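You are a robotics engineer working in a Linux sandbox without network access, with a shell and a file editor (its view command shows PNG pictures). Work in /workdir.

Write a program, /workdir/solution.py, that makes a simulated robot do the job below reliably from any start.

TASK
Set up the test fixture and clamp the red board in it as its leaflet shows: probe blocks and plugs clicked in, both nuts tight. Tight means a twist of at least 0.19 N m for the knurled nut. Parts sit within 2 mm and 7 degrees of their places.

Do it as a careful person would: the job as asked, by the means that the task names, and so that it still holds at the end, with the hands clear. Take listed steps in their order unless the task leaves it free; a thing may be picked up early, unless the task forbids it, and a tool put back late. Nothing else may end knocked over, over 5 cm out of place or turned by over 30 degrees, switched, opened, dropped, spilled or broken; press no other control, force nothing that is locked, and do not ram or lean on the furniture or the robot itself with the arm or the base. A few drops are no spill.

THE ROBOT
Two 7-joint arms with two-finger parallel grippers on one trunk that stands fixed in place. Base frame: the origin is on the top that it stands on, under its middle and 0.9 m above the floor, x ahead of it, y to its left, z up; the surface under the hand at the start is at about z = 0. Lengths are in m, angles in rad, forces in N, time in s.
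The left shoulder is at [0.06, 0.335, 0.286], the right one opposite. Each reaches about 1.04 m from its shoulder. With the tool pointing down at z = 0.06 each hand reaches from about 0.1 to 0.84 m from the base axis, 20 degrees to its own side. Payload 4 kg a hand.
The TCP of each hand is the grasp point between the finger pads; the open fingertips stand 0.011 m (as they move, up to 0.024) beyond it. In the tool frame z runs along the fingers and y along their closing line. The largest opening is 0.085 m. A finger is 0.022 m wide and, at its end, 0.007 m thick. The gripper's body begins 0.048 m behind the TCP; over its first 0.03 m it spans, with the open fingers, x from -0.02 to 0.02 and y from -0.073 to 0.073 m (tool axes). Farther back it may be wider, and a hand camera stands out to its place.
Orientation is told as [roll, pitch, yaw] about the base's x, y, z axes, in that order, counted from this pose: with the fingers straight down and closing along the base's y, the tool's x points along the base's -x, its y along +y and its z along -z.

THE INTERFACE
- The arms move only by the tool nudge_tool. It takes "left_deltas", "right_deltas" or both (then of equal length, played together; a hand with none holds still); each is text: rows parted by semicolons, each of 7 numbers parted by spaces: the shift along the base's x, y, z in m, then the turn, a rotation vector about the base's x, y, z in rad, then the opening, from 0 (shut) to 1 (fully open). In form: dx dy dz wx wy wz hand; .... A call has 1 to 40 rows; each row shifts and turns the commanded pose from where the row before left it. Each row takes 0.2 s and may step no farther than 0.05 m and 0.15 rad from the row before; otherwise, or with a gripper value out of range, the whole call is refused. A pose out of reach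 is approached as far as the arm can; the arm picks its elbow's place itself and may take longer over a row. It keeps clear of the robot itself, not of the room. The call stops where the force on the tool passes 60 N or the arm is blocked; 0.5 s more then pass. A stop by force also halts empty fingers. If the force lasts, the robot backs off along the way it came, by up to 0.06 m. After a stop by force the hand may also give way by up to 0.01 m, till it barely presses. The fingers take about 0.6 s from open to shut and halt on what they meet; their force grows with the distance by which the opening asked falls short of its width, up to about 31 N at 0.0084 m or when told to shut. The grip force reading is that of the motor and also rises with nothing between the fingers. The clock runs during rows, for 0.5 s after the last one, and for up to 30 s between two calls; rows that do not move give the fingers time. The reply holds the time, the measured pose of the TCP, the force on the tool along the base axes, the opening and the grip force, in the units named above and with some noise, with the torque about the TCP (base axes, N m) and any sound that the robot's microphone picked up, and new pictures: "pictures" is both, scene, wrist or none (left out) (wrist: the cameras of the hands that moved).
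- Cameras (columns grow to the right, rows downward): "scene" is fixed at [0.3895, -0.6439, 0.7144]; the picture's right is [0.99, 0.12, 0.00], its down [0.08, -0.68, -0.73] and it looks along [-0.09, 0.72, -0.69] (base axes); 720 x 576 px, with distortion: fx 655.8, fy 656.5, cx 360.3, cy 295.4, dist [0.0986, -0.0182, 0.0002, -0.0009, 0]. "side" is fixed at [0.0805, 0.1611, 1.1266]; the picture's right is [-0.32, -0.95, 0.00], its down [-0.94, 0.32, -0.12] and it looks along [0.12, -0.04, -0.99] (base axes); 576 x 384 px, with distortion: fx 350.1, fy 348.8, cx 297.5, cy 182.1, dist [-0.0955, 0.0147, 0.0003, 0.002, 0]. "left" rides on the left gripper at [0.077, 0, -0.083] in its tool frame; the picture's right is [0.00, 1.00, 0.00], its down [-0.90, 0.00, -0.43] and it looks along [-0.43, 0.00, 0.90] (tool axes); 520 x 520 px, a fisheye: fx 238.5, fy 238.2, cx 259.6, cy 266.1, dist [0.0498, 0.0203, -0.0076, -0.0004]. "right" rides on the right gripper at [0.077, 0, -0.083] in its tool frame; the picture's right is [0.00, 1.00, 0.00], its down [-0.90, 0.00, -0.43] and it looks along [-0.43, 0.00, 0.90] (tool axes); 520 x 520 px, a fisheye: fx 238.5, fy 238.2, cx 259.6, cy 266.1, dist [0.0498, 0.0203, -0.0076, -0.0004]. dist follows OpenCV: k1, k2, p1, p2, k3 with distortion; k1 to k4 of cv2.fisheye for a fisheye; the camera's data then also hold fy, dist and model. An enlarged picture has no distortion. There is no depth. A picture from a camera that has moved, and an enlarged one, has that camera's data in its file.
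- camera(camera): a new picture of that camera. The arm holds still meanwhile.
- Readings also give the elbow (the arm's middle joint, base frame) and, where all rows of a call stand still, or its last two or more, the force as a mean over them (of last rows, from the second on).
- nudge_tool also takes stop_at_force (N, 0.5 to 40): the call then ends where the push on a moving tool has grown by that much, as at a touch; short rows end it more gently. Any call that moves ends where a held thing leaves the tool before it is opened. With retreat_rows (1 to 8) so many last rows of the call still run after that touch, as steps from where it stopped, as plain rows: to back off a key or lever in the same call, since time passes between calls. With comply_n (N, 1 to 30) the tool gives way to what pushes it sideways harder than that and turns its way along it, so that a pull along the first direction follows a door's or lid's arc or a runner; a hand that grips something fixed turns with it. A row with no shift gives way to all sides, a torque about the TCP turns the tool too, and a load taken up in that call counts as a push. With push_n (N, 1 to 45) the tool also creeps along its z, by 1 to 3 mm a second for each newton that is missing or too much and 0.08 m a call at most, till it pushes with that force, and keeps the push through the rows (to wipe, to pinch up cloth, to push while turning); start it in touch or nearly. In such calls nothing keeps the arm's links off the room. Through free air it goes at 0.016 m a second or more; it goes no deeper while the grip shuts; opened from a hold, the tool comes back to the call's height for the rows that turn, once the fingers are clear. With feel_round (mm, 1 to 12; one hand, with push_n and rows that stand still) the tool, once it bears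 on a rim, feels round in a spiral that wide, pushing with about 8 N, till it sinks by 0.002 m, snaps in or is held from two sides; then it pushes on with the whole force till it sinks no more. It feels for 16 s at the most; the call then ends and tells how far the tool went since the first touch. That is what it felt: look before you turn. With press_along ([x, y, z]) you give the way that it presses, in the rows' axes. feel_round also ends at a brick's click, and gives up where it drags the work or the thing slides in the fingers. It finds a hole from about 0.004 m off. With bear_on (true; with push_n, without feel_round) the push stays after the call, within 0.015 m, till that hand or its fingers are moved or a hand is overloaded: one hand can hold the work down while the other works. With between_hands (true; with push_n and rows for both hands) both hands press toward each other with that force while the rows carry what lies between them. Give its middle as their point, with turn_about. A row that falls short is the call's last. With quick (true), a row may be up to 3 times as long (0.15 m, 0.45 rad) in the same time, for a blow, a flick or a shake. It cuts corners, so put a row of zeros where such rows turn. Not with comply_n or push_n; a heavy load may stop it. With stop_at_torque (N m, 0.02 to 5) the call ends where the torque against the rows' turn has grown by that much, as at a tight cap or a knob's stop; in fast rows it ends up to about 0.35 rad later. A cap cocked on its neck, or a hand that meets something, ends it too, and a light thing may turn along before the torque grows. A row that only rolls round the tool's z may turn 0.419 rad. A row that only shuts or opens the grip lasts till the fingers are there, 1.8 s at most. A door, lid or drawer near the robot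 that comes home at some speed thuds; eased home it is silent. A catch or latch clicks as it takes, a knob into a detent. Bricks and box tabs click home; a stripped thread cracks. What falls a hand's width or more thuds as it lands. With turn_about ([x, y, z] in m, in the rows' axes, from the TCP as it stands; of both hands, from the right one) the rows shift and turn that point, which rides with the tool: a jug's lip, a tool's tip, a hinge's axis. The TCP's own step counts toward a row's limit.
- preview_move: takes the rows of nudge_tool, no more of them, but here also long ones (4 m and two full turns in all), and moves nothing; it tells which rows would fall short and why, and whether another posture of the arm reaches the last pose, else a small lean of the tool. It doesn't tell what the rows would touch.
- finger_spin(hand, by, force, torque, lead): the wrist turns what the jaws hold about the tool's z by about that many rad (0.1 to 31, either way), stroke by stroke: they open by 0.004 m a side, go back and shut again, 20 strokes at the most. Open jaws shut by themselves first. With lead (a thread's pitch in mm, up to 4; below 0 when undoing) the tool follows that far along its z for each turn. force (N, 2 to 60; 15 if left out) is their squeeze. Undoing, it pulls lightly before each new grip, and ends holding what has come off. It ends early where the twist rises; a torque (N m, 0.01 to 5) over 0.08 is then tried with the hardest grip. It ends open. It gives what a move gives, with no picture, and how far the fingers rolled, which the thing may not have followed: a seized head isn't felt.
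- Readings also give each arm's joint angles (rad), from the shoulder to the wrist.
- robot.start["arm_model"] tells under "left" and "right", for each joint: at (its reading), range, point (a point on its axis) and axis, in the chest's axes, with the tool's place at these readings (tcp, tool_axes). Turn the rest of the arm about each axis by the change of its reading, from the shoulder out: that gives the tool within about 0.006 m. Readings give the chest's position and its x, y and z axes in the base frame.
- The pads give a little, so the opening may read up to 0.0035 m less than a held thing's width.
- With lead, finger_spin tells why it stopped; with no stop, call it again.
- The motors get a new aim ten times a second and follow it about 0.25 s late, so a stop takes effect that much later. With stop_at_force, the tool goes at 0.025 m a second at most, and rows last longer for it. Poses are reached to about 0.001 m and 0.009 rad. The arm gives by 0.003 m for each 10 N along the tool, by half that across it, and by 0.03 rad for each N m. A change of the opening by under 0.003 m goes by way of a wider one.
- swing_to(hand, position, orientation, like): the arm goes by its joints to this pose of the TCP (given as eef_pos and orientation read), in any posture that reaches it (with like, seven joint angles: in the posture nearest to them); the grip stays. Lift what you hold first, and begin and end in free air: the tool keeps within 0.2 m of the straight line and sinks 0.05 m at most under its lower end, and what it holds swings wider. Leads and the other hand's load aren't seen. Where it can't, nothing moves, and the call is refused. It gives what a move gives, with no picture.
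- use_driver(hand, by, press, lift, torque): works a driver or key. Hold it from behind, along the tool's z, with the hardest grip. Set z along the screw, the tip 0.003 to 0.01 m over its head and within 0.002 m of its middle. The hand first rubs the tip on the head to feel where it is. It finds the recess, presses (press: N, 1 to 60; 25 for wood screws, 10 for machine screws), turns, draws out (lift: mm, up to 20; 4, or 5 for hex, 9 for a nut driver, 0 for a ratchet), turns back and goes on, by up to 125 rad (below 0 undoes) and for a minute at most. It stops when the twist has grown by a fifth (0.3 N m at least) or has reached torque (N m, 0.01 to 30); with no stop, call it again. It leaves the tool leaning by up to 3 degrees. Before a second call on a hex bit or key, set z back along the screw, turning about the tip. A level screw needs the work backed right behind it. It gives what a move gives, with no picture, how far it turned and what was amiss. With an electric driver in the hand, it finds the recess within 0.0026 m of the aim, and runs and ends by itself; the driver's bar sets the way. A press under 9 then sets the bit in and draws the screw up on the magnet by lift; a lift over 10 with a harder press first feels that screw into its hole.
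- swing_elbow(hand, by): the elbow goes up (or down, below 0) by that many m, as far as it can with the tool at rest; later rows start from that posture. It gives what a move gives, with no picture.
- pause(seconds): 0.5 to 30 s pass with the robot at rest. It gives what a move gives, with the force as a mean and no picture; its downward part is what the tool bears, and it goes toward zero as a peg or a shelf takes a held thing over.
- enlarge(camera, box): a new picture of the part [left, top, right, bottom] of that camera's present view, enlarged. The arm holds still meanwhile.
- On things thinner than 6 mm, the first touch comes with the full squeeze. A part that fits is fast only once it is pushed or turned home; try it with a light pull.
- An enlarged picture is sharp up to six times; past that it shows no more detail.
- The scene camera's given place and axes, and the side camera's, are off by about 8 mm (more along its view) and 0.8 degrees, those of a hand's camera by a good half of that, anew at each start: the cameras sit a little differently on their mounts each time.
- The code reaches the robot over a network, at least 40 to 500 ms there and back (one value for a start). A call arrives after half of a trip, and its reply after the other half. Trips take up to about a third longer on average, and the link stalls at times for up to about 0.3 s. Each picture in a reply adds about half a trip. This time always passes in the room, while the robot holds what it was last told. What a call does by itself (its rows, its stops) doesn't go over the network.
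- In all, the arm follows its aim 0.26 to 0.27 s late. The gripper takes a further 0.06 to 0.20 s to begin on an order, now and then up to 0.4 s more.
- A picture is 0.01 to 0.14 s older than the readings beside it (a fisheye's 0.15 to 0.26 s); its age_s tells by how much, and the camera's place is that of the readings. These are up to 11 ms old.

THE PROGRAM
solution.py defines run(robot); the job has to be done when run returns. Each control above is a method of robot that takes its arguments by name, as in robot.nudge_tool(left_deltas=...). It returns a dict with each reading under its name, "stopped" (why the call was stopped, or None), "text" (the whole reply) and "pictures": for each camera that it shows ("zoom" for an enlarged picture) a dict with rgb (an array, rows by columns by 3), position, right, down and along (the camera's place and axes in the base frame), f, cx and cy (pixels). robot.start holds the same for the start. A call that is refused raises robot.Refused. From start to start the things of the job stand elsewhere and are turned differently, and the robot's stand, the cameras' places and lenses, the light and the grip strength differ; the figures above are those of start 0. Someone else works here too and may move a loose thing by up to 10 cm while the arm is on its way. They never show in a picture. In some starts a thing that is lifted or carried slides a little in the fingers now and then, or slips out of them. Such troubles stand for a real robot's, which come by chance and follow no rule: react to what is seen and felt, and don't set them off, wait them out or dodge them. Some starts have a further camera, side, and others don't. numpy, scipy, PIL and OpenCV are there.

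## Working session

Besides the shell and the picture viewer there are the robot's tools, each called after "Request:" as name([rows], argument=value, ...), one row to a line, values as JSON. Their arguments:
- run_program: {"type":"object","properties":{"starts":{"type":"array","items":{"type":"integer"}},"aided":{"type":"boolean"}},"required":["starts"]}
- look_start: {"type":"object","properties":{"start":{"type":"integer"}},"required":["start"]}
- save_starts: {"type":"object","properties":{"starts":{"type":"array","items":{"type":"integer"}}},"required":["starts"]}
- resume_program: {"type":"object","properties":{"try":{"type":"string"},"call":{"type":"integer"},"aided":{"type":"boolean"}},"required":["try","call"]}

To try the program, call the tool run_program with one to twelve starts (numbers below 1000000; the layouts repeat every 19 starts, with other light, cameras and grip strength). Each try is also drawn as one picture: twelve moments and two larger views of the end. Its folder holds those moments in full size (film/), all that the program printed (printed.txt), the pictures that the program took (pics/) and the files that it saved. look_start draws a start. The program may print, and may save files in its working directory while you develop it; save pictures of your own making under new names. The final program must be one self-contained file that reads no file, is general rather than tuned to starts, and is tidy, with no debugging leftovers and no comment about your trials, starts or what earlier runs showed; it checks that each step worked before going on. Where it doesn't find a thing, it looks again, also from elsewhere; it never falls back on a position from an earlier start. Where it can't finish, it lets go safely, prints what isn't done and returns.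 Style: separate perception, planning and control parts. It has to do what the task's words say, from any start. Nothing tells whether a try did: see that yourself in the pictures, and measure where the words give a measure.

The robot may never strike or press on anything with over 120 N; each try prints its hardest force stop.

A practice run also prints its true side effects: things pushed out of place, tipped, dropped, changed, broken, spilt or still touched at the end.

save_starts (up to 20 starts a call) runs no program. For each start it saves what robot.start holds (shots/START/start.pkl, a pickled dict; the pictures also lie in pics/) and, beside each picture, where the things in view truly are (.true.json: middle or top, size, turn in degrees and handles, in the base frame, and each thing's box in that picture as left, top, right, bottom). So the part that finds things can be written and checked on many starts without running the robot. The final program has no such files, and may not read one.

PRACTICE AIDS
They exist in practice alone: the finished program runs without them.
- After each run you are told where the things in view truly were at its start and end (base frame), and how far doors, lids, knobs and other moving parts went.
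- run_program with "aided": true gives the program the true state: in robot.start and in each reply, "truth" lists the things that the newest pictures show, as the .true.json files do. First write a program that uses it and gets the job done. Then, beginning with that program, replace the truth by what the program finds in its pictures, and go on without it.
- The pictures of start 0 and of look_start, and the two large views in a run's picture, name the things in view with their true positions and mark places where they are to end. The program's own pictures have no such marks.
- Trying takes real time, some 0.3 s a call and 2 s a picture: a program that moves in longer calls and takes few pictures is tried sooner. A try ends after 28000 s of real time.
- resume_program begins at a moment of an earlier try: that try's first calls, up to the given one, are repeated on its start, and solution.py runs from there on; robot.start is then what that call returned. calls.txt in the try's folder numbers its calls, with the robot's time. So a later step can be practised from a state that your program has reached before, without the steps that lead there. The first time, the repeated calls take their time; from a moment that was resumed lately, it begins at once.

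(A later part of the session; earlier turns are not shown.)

View /workdir/pics/a.png

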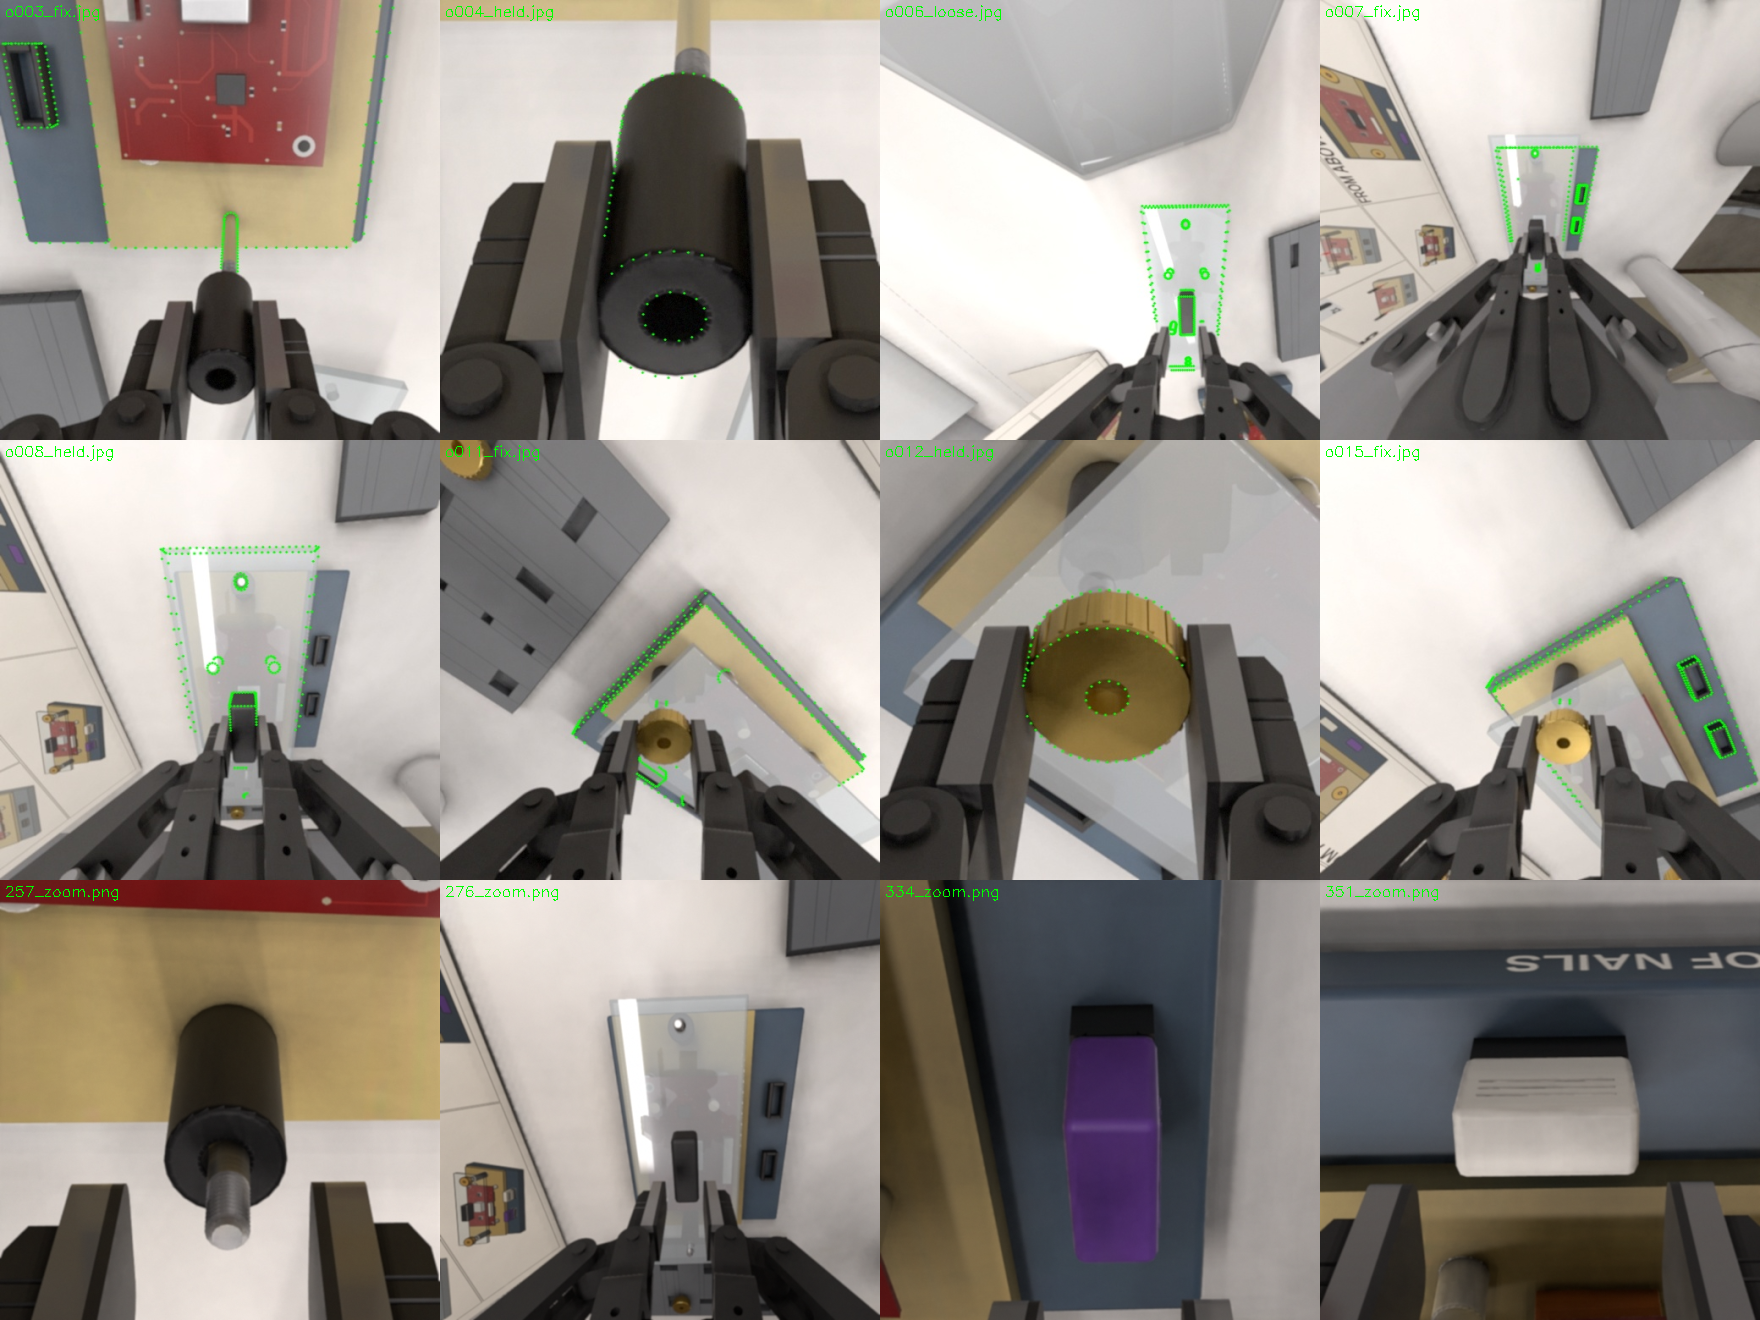

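```bash
cd /workdir; ls; ls src dev runs; wc -l src/*.py dev/*.py; cat build.sh
```

```text
__pycache__
build.sh
dev
pics
runs
shots
solution.py
src
start0
tr.py
dev:
__pycache__
all0.pkl
cal0.py
cal1.py
dims.py
hooks.py
hooks_now.py
lib.py
log4.pkl
log5.pkl
plan_test.py
raw5.pkl
sheet.py
t1.py
t2.py
xlib.py

runs:
002_start0
003_start0
003_start1
003_start10
003_start19
003_start2
003_start3
004_start0
005_start0
006_start0
007_start0
008_start0
009_start0
010_start0
011_start0

src:
a_base.py
b_things.py
c_view.py
d_find.py
e_plan.py
f_control.py
g_job.py
  162 src/a_base.py
   94 src/b_things.py
  191 src/c_view.py
   71 src/d_find.py
  289 src/e_plan.py
   87 src/f_control.py
  171 src/g_job.py
   42 dev/cal0.py
   42 dev/cal1.py
   23 dev/dims.py
   42 dev/hooks.py
   44 dev/hooks_now.py
    4 dev/lib.py
   32 dev/plan_test.py
   10 dev/sheet.py
   27 dev/t1.py
   13 dev/t2.py
   85 dev/xlib.py
 1429 total
#!/bin/bash
# build.sh [dev [checkpoint]]: concatenates src to solution.py; with dev, appends the development hooks
cd /workdir
cat src/*.py > solution.py
if [ "$1" = dev ]; then printf '\n\nRESUME = "%s"\nexec(open("/workdir/dev/hooks.py").read())\n' "$2" >> solution.py; fi
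python3 -c "import ast;ast.parse(open('solution.py').read())"
```

```bash
cd /workdir; cat src/a_base.py src/b_things.py
```

```text
"""Set up the bed-of-nails test fixture and clamp the red board in it.

The file has these parts: geometry, the things of the job, perception, planning, control and the job itself.
Lengths are in metres and poses are 4 x 4 matrices in the robot's base frame, unless a comment says otherwise.
"""
import itertools
from dataclasses import dataclass, field

import cv2
import numpy as np
from scipy.optimize import least_squares
from scipy.spatial.transform import Rotation

# ======================================================================================================================
# Geometry
# ======================================================================================================================

MM = 0.001
X, Y, Z = np.eye(3)


def unit(v):
    return v / (np.linalg.norm(v, axis=-1, keepdims=True) + 1e-12)


def turn(vector):
    """The rotation matrix of a rotation vector."""
    return cv2.Rodrigues(np.asarray(vector, float))[0]


def turn_vector(rotation):
    return Rotation.from_matrix(rotation).as_rotvec()


def turn_onto(a, b):
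    """The smallest rotation that takes the unit vector a to the unit vector b."""
    axis = np.cross(a, b)
    if np.linalg.norm(axis) < 1e-9:
        axis = np.cross(a, X if abs(a[0]) < 0.9 else Y)
    return turn(unit(axis) * np.arccos(np.clip(a @ b, -1, 1)))


def frame(position=(0, 0, 0), rotation=np.eye(3)):
    pose = np.eye(4)
    pose[:3, :3], pose[:3, 3] = rotation, position
    return pose


def inverse(pose):
    return frame(-pose[:3, :3].T @ pose[:3, 3], pose[:3, :3].T)


def apply(pose, points):
    return np.asarray(points) @ pose[:3, :3].T + pose[:3, 3]


def shifted(pose, step):
    return frame(pose[:3, 3] + step, pose[:3, :3])


def heading(vector):
    return np.arctan2(vector[..., 1], vector[..., 0])


def tilt(pose):
    """The angle between a pose's z axis and the vertical."""
    return np.arccos(np.clip(pose[2, 2], -1, 1))


def gap(a, b):
    """The distance and the angle between two poses."""
    return np.linalg.norm(a[:3, 3] - b[:3, 3]), np.linalg.norm(turn_vector(a[:3, :3] @ b[:3, :3].T))


class Shape:
    """A rigid body of upright boxes and cylinders with flat marks on it, given in millimetres.

    boxes, panes: (x, y, foot, top, length, width); panes are see-through.  rounds: (x, y, foot, top, radius).
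    circles: (x, y, z, radius).  oblongs: (x, y, z, length, width).  pitch: the spacing of points on its edges.
    """

    def __init__(self, boxes=(), rounds=(), panes=(), circles=(), oblongs=(), pitch=1.5):
        self.boxes, self.panes = (np.reshape(b, (-1, 6)) * MM for b in (boxes, panes))
        self.rounds = np.reshape(rounds, (-1, 5)) * MM
        self.pitch = pitch * MM
        pieces, hull = [], []
        for x, y, foot, top, length, width in [*self.boxes, *self.panes]:
            low, high = self._corners(x, y, foot, length, width), self._corners(x, y, top, length, width)
            pieces += self._loop(low) + self._loop(high) + [self._line(a, b) for a, b in zip(low, high)]
            hull += [low, high]
        for x, y, foot, top, radius in self.rounds:
            rims = [self._circle(x, y, z, radius) for z in (foot, top)]
            pieces += rims
            hull += [points for points, _ in rims]
        pieces += [self._circle(*c) for c in np.reshape(circles, (-1, 4)) * MM]
        for oblong in np.reshape(oblongs, (-1, 5)) * MM:
            pieces += self._loop(self._corners(*oblong))
        self.points, self.tangents = (np.vstack(a) for a in zip(*pieces))
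        self.hull = np.vstack(hull)
        self.middle = (self.hull.min(0) + self.hull.max(0)) / 2
        self.reach = np.linalg.norm(self.hull - self.middle, axis=1).max()

    @staticmethod
    def _corners(x, y, z, length, width):
        return np.array([[x + a * length / 2, y + b * width / 2, z] for a, b in ((-1, -1), (1, -1), (1, 1), (-1, 1))])

    def _line(self, a, b):
        n = int(np.clip(round(np.linalg.norm(b - a) / self.pitch), 1, 24))
        return a + np.outer((np.arange(n) + 0.5) / n, b - a), np.tile(unit(b - a), (n, 1))

    def _loop(self, corners):
        return [self._line(a, b) for a, b in zip(corners, np.roll(corners, -1, 0))]

    def _circle(self, x, y, z, radius):
        angles = np.linspace(0, 2 * np.pi, max(12, round(2 * np.pi * radius / self.pitch)), endpoint=False)
        out = np.c_[np.cos(angles), np.sin(angles), 0 * angles]
        return [x, y, z] + radius * out, np.cross(Z, out)

    def edges(self, eye):
        """Points and tangents of the edges and outlines that are in view from the eye (all in the shape's frame)."""
        pieces = [(self.points, self.tangents)]
        for x, y, foot, top, radius in self.rounds:
            to_eye = eye - [x, y, 0]
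            spread = np.arccos(min(1, radius / (np.hypot(*to_eye[:2]) + 1e-9)))
            for angle in heading(to_eye) + np.array([-spread, spread]):
                side = np.array([x + radius * np.cos(angle), y + radius * np.sin(angle), 0])
                pieces.append(self._line(side + foot * Z, side + top * Z))
        points, tangents = (np.vstack(a) for a in zip(*pieces))
        keep = ~self.hides(points, eye) & (np.abs((tangents * unit(eye - points)).sum(1)) < 0.93)
        return points[keep], tangents[keep]

    def hides(self, points, eye, margin=-0.1 * MM):
        """Which points have the shape, grown by the margin, between themselves and the eye."""
        way = eye - points + 1e-12
        hidden = np.zeros(len(points), bool)
        for x, y, foot, top, length, width in self.boxes:
            low = (np.array([x - length / 2, y - width / 2, foot]) - margin - points) / way
            high = (np.array([x + length / 2, y + width / 2, top]) + margin - points) / way
            hidden |= np.minimum(low, high).max(1).clip(0) < np.maximum(low, high).min(1).clip(None, 1)
        for x, y, foot, top, radius in self.rounds:
            low, high = (foot - margin - points[:, 2]) / way[:, 2], (top + margin - points[:, 2]) / way[:, 2]
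            first, last = np.minimum(low, high).clip(0), np.maximum(low, high).clip(None, 1)
            off, flat = points[:, :2] - [x, y], way[:, :2]
            nearest = np.clip(-(off * flat).sum(1) / (flat * flat).sum(1), first, last)
            hidden |= (first < last) & (np.linalg.norm(off + nearest[:, None] * flat, axis=1) < radius + margin)
        return hidden

    def distance(self, points):
        """The signed distance of points (in the shape's frame) from its surface."""
        x, y, z = np.moveaxis(points, -1, 0)
        excesses = [(abs(x - b[0]) - b[4] / 2, abs(y - b[1]) - b[5] / 2, np.maximum(b[2] - z, z - b[3]))
                    for b in [*self.boxes, *self.panes]]
        excesses += [(np.hypot(x - r[0], y - r[1]) - r[4], np.maximum(r[2] - z, z - r[3])) for r in self.rounds]
        nearest = np.full(x.shape, np.inf)
        for excess in map(np.array, excesses):
            nearest = np.minimum(nearest, np.sqrt((excess.clip(0) ** 2).sum(0)) + excess.max(0).clip(None, 0))
        return nearest

    def resting(self, rotation, x, y, level=0.0):
        """The pose with this rotation in which the middle is over (x, y) and the lowest point is at the level."""
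        middle = rotation @ self.middle
        return frame([x - middle[0], y - middle[1], level - (self.hull @ rotation[2]).min()], rotation)


# ======================================================================================================================
# The things of the job and the leaflet's steps (sizes in millimetres)
# ======================================================================================================================

SIDES = (-1, 1)
DECK, STUD_TOP = 36, 95

# The fixture's frame lies on the bench under its middle: x runs to the leaflet's right, y away from the sockets.
FIXTURE = Shape(
    boxes=[(0, 0, 0, 24, 219.5, 169.5), (0, 18, 24, DECK, 214, 116)]
    + [(34 * a, -66.3, 24, 33.4, 33, 13.5) for a in SIDES],
    rounds=[(92 * a, 18, DECK, STUD_TOP - 1.5, 3) for a in SIDES],
    circles=[(56 * a, 18 + 32 * b, DECK, r) for a in SIDES for b in SIDES for r in (3, 6.05)],
    oblongs=[(24 * a, 18 + 19 * b, DECK, 24.5, 10.5) for a in SIDES for b in SIDES], pitch=2.5)

ON_SIDE = (turn(X * np.pi / 2), turn(Y * np.pi / 2))
ON_HEAD = turn(X * np.pi)


@dataclass(frozen=True, eq=False)
class Kind:
    """A kind of part.  Its frame lies under its middle when it stands as it does in the fixture.

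    hold: (foot, top, length, width) of the piece that the fingers take.  floor: how far down they may reach on it.
    yaws: in how many ways it fits its place.  rests: the other ways in which it can lie on the bench.
    entry: its way down from the first touch to its seat.  push: the force that seats it, in N.
    """
    shape: Shape
    hold: tuple
    floor: float
    yaws: int
    rests: tuple
    entry: float
    push: float

    @property
    def round(self):
        return self.yaws > 2


STEM = (0, 0, 1, 8.5, 2.9)
BLOCK = Kind(Shape(boxes=[(0, 0, 0, 7.6, 24, 10), (0, 0, 7.6, 18.9, 29.7, 15.8)]),
             hold=(7.6, 18.9, 29.7, 15.8), floor=9.5, yaws=2, rests=(*ON_SIDE, ON_HEAD), entry=7.6, push=25)
PIN = Kind(Shape(rounds=[STEM, (0, 0, 8.5, 24.6, 6), (0, 0, 24.6, 29.5, 1.9)], pitch=1),
           hold=(8.5, 24.6, 12, 12), floor=10.3, yaws=24, rests=ON_SIDE[:1], entry=8.5, push=10)
POST = Kind(Shape(rounds=[STEM, (0, 0, 8.5, 24.6, 6)], pitch=1),
            hold=(8.5, 24.6, 12, 12), floor=10.3, yaws=24, rests=(ON_SIDE[0], ON_HEAD), entry=8.5, push=10)
BOARD = Kind(Shape(boxes=[(0, 0, 0, 1.6, 128, 80), (0, 0, 1.6, 14.2, 26.4, 20.5), (-8, -32.5, 1.6, 9.5, 44, 6.8)],
                   circles=[(56 * a, 32 * a, 1.6, r) for a in SIDES for r in (2.24, 4.2)],
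                   oblongs=[(-37.7, 4, 3, 11, 11), (36, 4, 3, 11, 11)], pitch=2),
             hold=(1.6, 14.2, 26.4, 20.5), floor=4, yaws=1, rests=(), entry=6.4, push=8)
SLEEVE = Kind(Shape(rounds=[(0, 0, 0, 39.8, 8.9)], circles=[(0, 0, z, 3.45) for z in (0, 39.8)]),
              hold=(14, 39.8, 17.8, 17.8), floor=16, yaws=24, rests=ON_SIDE[:1], entry=STUD_TOP - DECK, push=8)
PLATE = Kind(Shape(boxes=[(0, 0, 30, 51.7, 48.8, 16.3)], panes=[(0, 0, 22, 30, 214, 84)],
                   rounds=[(40 * a, 22 * b, 0, 22, 4) for a in SIDES for b in SIDES],
                   circles=[(92 * a, 0, z, 3.6) for a in SIDES for z in (22, 30)], pitch=2),
             hold=(30, 51.7, 48.8, 16.3), floor=33, yaws=2, rests=(), entry=19, push=8)
NUT = Kind(Shape(rounds=[(0, 0, 0, 4.5, 6.5), (0, 0, 4.5, 15, 13)], circles=[(0, 0, z, 3.3) for z in (0, 15)]),
           hold=(4.5, 15, 26, 26), floor=4.5, yaws=24, rests=(ON_SIDE[0], ON_HEAD), entry=11, push=8)
PLUG = Kind(Shape(boxes=[(0, 0, 0, 8.4, 27, 8), (0, 0, 8.4, 30.7, 34, 14.5)]),
            hold=(8.4, 30.7, 34, 14.5), floor=14, yaws=2, rests=(*ON_SIDE, ON_HEAD), entry=8.4, push=25)


@dataclass(eq=False)
class Part:
    """A part, its seat in the fixture's frame, and its pose in the base frame where that is known."""
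    name: str
    kind: Kind
    colour: str
    seat: tuple
    pose: np.ndarray = None
    seated: bool = False


def leaflet_steps():
    """The parts in the leaflet's order."""
    return [Part("red probe block", BLOCK, "red", (-24, 37, 28.4)),
            Part("yellow probe block", BLOCK, "yellow", (24, 37, 28.4)),
            Part("blue probe block", BLOCK, "blue", (-24, -1, 28.4)),
            Part("orange probe block", BLOCK, "orange", (24, -1, 28.4)),
            Part("front locating pin", PIN, "grey", (-56, -14, 27.5)),
            Part("back locating pin", PIN, "grey", (56, 50, 27.5)),
            Part("back support post", POST, "white", (-56, 50, 27.5)),
            Part("front support post", POST, "white", (56, -14, 27.5)),
            Part("red board", BOARD, "red", (0, 18, 52.1)),
            Part("left stop sleeve", SLEEVE, "black", (-92, 18, DECK)),
            Part("right stop sleeve", SLEEVE, "black", (92, 18, DECK)),
            Part("pressure plate", PLATE, "black", (0, 18, 54)),
            Part("left knurled nut", NUT, "brass", (-92, 18, 84)),
            Part("right knurled nut", NUT, "brass", (92, 18, 84)),
            Part("purple plug", PLUG, "purple", (-34, -66.3, 25)),
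            Part("white plug", PLUG, "white", (34, -66.3, 25))]
```

```bash
cd /workdir; cat src/c_view.py src/d_find.py
```

```text
# ======================================================================================================================
# Perception: pictures, and fitting shapes to their edges
# ======================================================================================================================

class View:
    """A picture with its camera.  cover lists the (shape, pose) pairs that may stand in front of things."""

    def __init__(self, picture, mount=np.eye(4), cover=()):
        left, _, right = np.linalg.svd(np.array([picture[k] for k in ("right", "down", "along")]).T)
        self.given = frame(picture["position"], left @ right)
        self.pose = self.given @ mount
        self.focal = np.array([picture["f"], picture.get("fy", picture["f"])])
        self.centre = np.array([picture["cx"], picture["cy"]])
        self.fisheye = np.array(picture["dist"], float) if picture.get("model") == "fisheye" else None
        self.rgb = picture["rgb"]
        self.cover = list(cover)
        self._tensors = {}

    @property
    def eye(self):
        return self.pose[:3, 3]

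    def project(self, points):
        local = (points - self.eye) @ self.pose[:3, :3]
        if self.fisheye is None:
            return local[..., :2] / np.maximum(local[..., 2:], 1e-3) * self.focal + self.centre
        off = np.linalg.norm(local[..., :2], axis=-1, keepdims=True) + 1e-12
        angle = np.arctan2(off, local[..., 2:])
        bent = angle * np.polyval([*self.fisheye[::-1], 1], np.minimum(angle, 1.5) ** 2)
        return local[..., :2] / off * bent * self.focal + self.centre

    def rays(self, pixels):
        flat = (np.asarray(pixels, float) - self.centre) / self.focal
        if self.fisheye is None:
            return unit(np.concatenate([flat, np.ones_like(flat[..., :1])], -1)) @ self.pose[:3, :3].T
        angles = np.linspace(0, 1.5, 300)
        angle = np.interp(np.linalg.norm(flat, axis=-1, keepdims=True),
                          angles * np.polyval([*self.fisheye[::-1], 1], angles ** 2), angles)
        return np.concatenate([unit(flat) * np.sin(angle), np.cos(angle)], -1) @ self.pose[:3, :3].T

    def on_level(self, pixels, level):
        rays = self.rays(pixels)
        return self.eye + rays * ((level - self.eye[2]) / np.minimum(rays[..., 2:], -1e-3))

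    def pixel_size(self, point):
        return np.linalg.norm(point - self.eye) / self.focal[0]

    def shows(self, points, border=3):
        """Which points are inside the picture and not covered."""
        pixels = self.project(points)
        shown = ((pixels > border) & (pixels < np.array(self.rgb.shape[1::-1]) - 1 - border)).all(-1)
        if self.fisheye is not None:
            shown &= np.linalg.norm(pixels - self.centre, axis=-1) < 0.55 * len(self.rgb)
        for shape, pose in self.cover:
            back = inverse(pose)
            shown[shown] = ~shape.hides(apply(back, points[shown]), apply(back, self.eye), margin=0.5 * MM)
        return shown

    def sample(self, image, pixels):
        flat = pixels.reshape(-1, pixels.shape[-2], 2).astype(np.float32)
        values = cv2.remap(image, flat, None, cv2.INTER_LINEAR, borderMode=cv2.BORDER_REPLICATE)
        return values.reshape(*pixels.shape[:-1], *image.shape[2:])

    def tensor(self, blur):
        """Products of the colour gradients (xx, xy, yy) at this blur, and the contrast that counts as an edge."""
        if blur not in self._tensors:
            image = cv2.GaussianBlur(np.log(self.rgb.astype(np.float32) + 25), (0, 0), blur)
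            gx, gy = (cv2.Sobel(image, -1, *order, scale=blur / 8) for order in ((1, 0), (0, 1)))
            products = np.dstack([(gx * gx).mean(2), (gx * gy).mean(2), (gy * gy).mean(2)])
            noise = np.sqrt(np.percentile(products[::4, ::4, 0] + products[::4, ::4, 2], 40))
            self._tensors[blur] = products, max(0.008, 2.5 * noise)
        return self._tensors[blur]

    def contrast(self, pixels, normals, blur):
        """The contrast across the normals at the pixels, in units of what counts as an edge."""
        products, threshold = self.tensor(blur)
        xx, xy, yy = np.moveaxis(self.sample(products, pixels), -1, 0)
        u, v = normals[..., 0], normals[..., 1]
        across = np.maximum(xx * u * u + 2 * xy * u * v + yy * v * v, 0)
        return np.maximum(np.sqrt(across) - np.sqrt(np.maximum(xx + yy - across, 0)), 0) / threshold


class Outline:
    """The points of a shape's edges that a view shows, with the picture's edges that lie beside them."""

    def __init__(self, view, shape, pose):
        points, tangents = shape.edges(apply(inverse(pose), view.eye))
        shown = view.shows(apply(pose, points))
        self.view, self.points, self.share = view, points[shown], shown.mean()
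        self.pixels = view.project(apply(pose, self.points))
        along = unit(view.project(apply(pose, self.points + 1e-4 * tangents[shown])) - self.pixels)
        self.normals = along[:, ::-1] * [1, -1]

    def probe(self, reach):
        """Finds the picture's edges within reach (in pixels) of each point: their offsets and their weights."""
        blur = 1.0 if reach < 14 else 2.0
        steps = np.arange(-np.ceil(reach / blur) - 1, np.ceil(reach / blur) + 2) * blur
        profile = self.view.contrast(self.pixels[:, None] + steps[:, None] * self.normals[:, None],
                                     self.normals[:, None], blur)
        before, here, after = profile[:, :-2], profile[:, 1:-1], profile[:, 2:]
        self.offsets = steps[1:-1] + blur * np.clip(0.5 * (after - before) / np.maximum(2 * here - before - after, 1e-6), -1, 1)
        self.weights = np.where((here > before) & (here >= after), here ** 2 / (1 + here ** 2), 0)
        self.strengths = self.weights * (1 + 0.3 * np.log1p(here))

    def moved(self, pose):
        return ((self.view.project(apply(pose, self.points)) - self.pixels) * self.normals).sum(1)

    def pull(self, pose, spread):
        """For each point, how far the picture's edges pull it along its normal, and how firmly."""
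        misses = self.offsets - self.moved(pose)[:, None]
        shares = self.strengths * np.exp(-0.5 * (misses / spread) ** 2)
        total = shares.sum(1)
        return (shares * misses).sum(1) / (total + 1e-9), total / (total + 0.2)

    def support(self, spread):
        return (self.weights * np.exp(-0.5 * (self.offsets / spread) ** 2)).max(1)


@dataclass
class Fit:
    """A fitted pose, the share of the shape's edges that the pictures bear out, and how many points were in view."""
    pose: np.ndarray
    score: float = 0.0
    count: int = 0


def outlines(views, shape, pose):
    return [o for o in (Outline(view, shape, pose) for view in views) if len(o.points) >= 8]


def nudged(shape, pose, step):
    """The pose shifted by step[:3] and turned about the shape's middle by step[3:]."""
    middle, rotation = apply(pose, shape.middle), turn(step[3:])
    return frame(middle + step[:3] + rotation @ (pose[:3, 3] - middle), rotation @ pose[:3, :3])


def rate(views, shape, pose):
    supports = [np.zeros(0)]
    for outline in outlines(views, shape, pose):
        spread = max(0.9, 0.3 * MM / outline.view.pixel_size(apply(pose, shape.middle)))
        outline.probe(min(13.0, 3 * spread))
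        supports.append(outline.support(spread))
    supports = np.concatenate(supports)
    return Fit(pose, supports.sum() / (len(supports) + 5), len(supports))


def refine(views, shape, pose, freedom, reach=2 * MM, axes=np.eye(3)):
    """Fits the shape to the edges in the views, starting within reach of the pose.

    freedom gives the likely size of its shifts along, and of its turns about, the three axes.
    """
    basis = np.kron(np.eye(2), axes) * freedom
    step, start = np.zeros(6), pose
    for size in (reach / 2, reach / 5, 0.15 * MM):
        found = outlines(views, shape, pose)
        spreads, slopes = [], []
        for outline in found:
            spreads.append(max(0.8, size / outline.view.pixel_size(apply(pose, shape.middle))))
            outline.probe(3 * spreads[-1])
            slopes.append(np.array([outline.moved(nudged(shape, start, basis @ (step + 0.01 * e))) / 0.01
                                    for e in np.eye(6)]).T)
        for _ in range(5):
            normal, right = np.eye(6), -step
            for outline, spread, slope in zip(found, spreads, slopes):
                pull, firmness = outline.pull(pose, spread)
                weighted = slope.T * firmness * min(1, 40 / len(pull)) / spread ** 2
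                normal, right = normal + weighted @ slope, right + weighted @ pull
            step = step + np.linalg.solve(normal, right)
            pose = nudged(shape, start, basis @ step)
    return rate(views, shape, pose)


def slide(views, shape, pose, steps, grain):
    """Scores the pose shifted by each of the steps, which are about grain apart."""
    total, count = np.zeros(len(steps)), 5
    for outline in outlines(views, shape, pose):
        middle = apply(pose, shape.middle)
        every = max(1, len(outline.points) // 70)
        blur = min((1.0, 2.0, 4.0), key=lambda b: abs(b - 0.5 * grain / outline.view.pixel_size(middle)))
        moves = outline.view.project(middle + steps) - outline.view.project(middle)
        contrast = outline.view.contrast(outline.pixels[::every] + moves[:, None], outline.normals[::every], blur)
        total += (contrast ** 2 / (2 + contrast ** 2)).sum(1)
        count += contrast.shape[1]
    return total / count


def grid(reach, grain, first=X, second=Y):
    line = np.arange(-round(reach / grain), round(reach / grain) + 1) * grain
    return np.array([a * first + b * second for a in line for b in line if np.hypot(a, b) <= reach + grain / 2])


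# ======================================================================================================================
# Perception: measuring the fixture and the parts
# ======================================================================================================================

def around(shape, pose, margin):
    """The corners of a level box that holds the shape with this margin."""
    points = apply(pose, shape.hull)
    return np.array(list(itertools.product(*zip(points.min(0) - margin * (X + Y), points.max(0) + margin * (X + Y)))))


def sought(views, shape, pose, reach, grain, first=X, second=Y):
    """The pose shifted, within reach, to where the shape's edges match the pictures best."""
    steps = grid(reach, grain, first, second)
    return shifted(pose, steps[slide(views, shape, pose, steps, grain).argmax()])


def fit_fixture(views, pose, reach):
    """The fixture's pose on the bench, starting within reach of the given one."""
    if reach > 3 * MM:
        pose = sought(views, FIXTURE, pose, reach, reach / 8)
    return refine(views, FIXTURE, pose, np.array([reach, reach, 1 * MM, 0.003, 0.003, 5 * reach]), 3 * MM)


def calibrate(views, fixture):
    """The true place of a hand's camera relative to its given one, and the fixture's pose, from views of the fixture."""
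    def unpack(values):
        return (frame(values[:3] * 4 * MM, turn(values[3:6] * 0.007)),
                frame(fixture[:3, 3] * [1, 1, 0] + [*values[6:8] * 0.02, 0], turn(Z * values[8] * 0.1) @ fixture[:3, :3]))

    def misses(values):
        mount, pose = unpack(values)
        return np.concatenate([values] + [o.moved(o.view.pose @ inverse(o.view.given @ mount) @ pose) * weight
                                          for o, weight in seen])

    values = np.zeros(9)
    for reach in (12 * MM, 4 * MM):
        mount, pose = unpack(values)
        seen = []
        for view in views:
            view.pose = view.given @ mount
            start = sought([view], FIXTURE, pose, reach, reach / 8)
            fit = refine([view], FIXTURE, start, np.array([0.005, 0.005, 0.005, 0.01, 0.01, 0.03]), 4 * MM)
            if fit.score > 0.5:
                outline = Outline(view, FIXTURE, fit.pose)
                seen.append((outline, view.pixel_size(pose[:3, 3]) / (0.3 * MM) * np.sqrt(6 / len(outline.points))))
        values = least_squares(misses, values, diff_step=None, x_scale=1.0).x
    return (*unpack(values), len(seen))


def fit_loose(views, kind, pose, reach):
    """The pose of a loose part, starting within reach of the given one.  It is taken to lie flat if that fits as well."""
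    shape, spin = kind.shape, 0 if kind.round else 0.1
    start = sought(views, shape, pose, reach, 1 * MM)
    free = refine(views, shape, start, np.array([0.003, 0.003, 0.003, 0.1, 0.1, spin]), 2.5 * MM, pose[:3, :3])
    up = free.pose[2, :3]
    rest = unit(up * [1, 1, 0]) if kind.round and abs(up[2]) < 0.7 else np.sign(up) * (np.abs(up) == np.abs(up).max())
    flat = shape.resting(free.pose[:3, :3] @ turn_onto(rest, up), *apply(free.pose, shape.middle)[:2])
    if gap(flat, free.pose)[0] < 4 * MM:
        flat = refine(views, shape, flat, np.array([0.002, 0.002, 0.001, 0, 0, 0.05 if rest[2] < 0.7 else spin]), 1.5 * MM)
        if flat.score > free.score - 0.08:
            return Fit(shape.resting(flat.pose[:3, :3], *apply(flat.pose, shape.middle)[:2]), flat.score, flat.count)
    return free


def fit_held(view, kind, pose, tool):
    """The pose of a held part.  It can have shifted or turned between the pads; its height is taken as known."""
    level = unit(tool[:3, 1] * [1, 1, 0])
    freedom = np.array([0.002, 0.001, 0.0001, 0.005, 0.03, 0.005])
    return refine([view], kind.shape, pose, freedom, 2.5 * MM, np.array([np.cross(level, Z), level, Z]).T)
```

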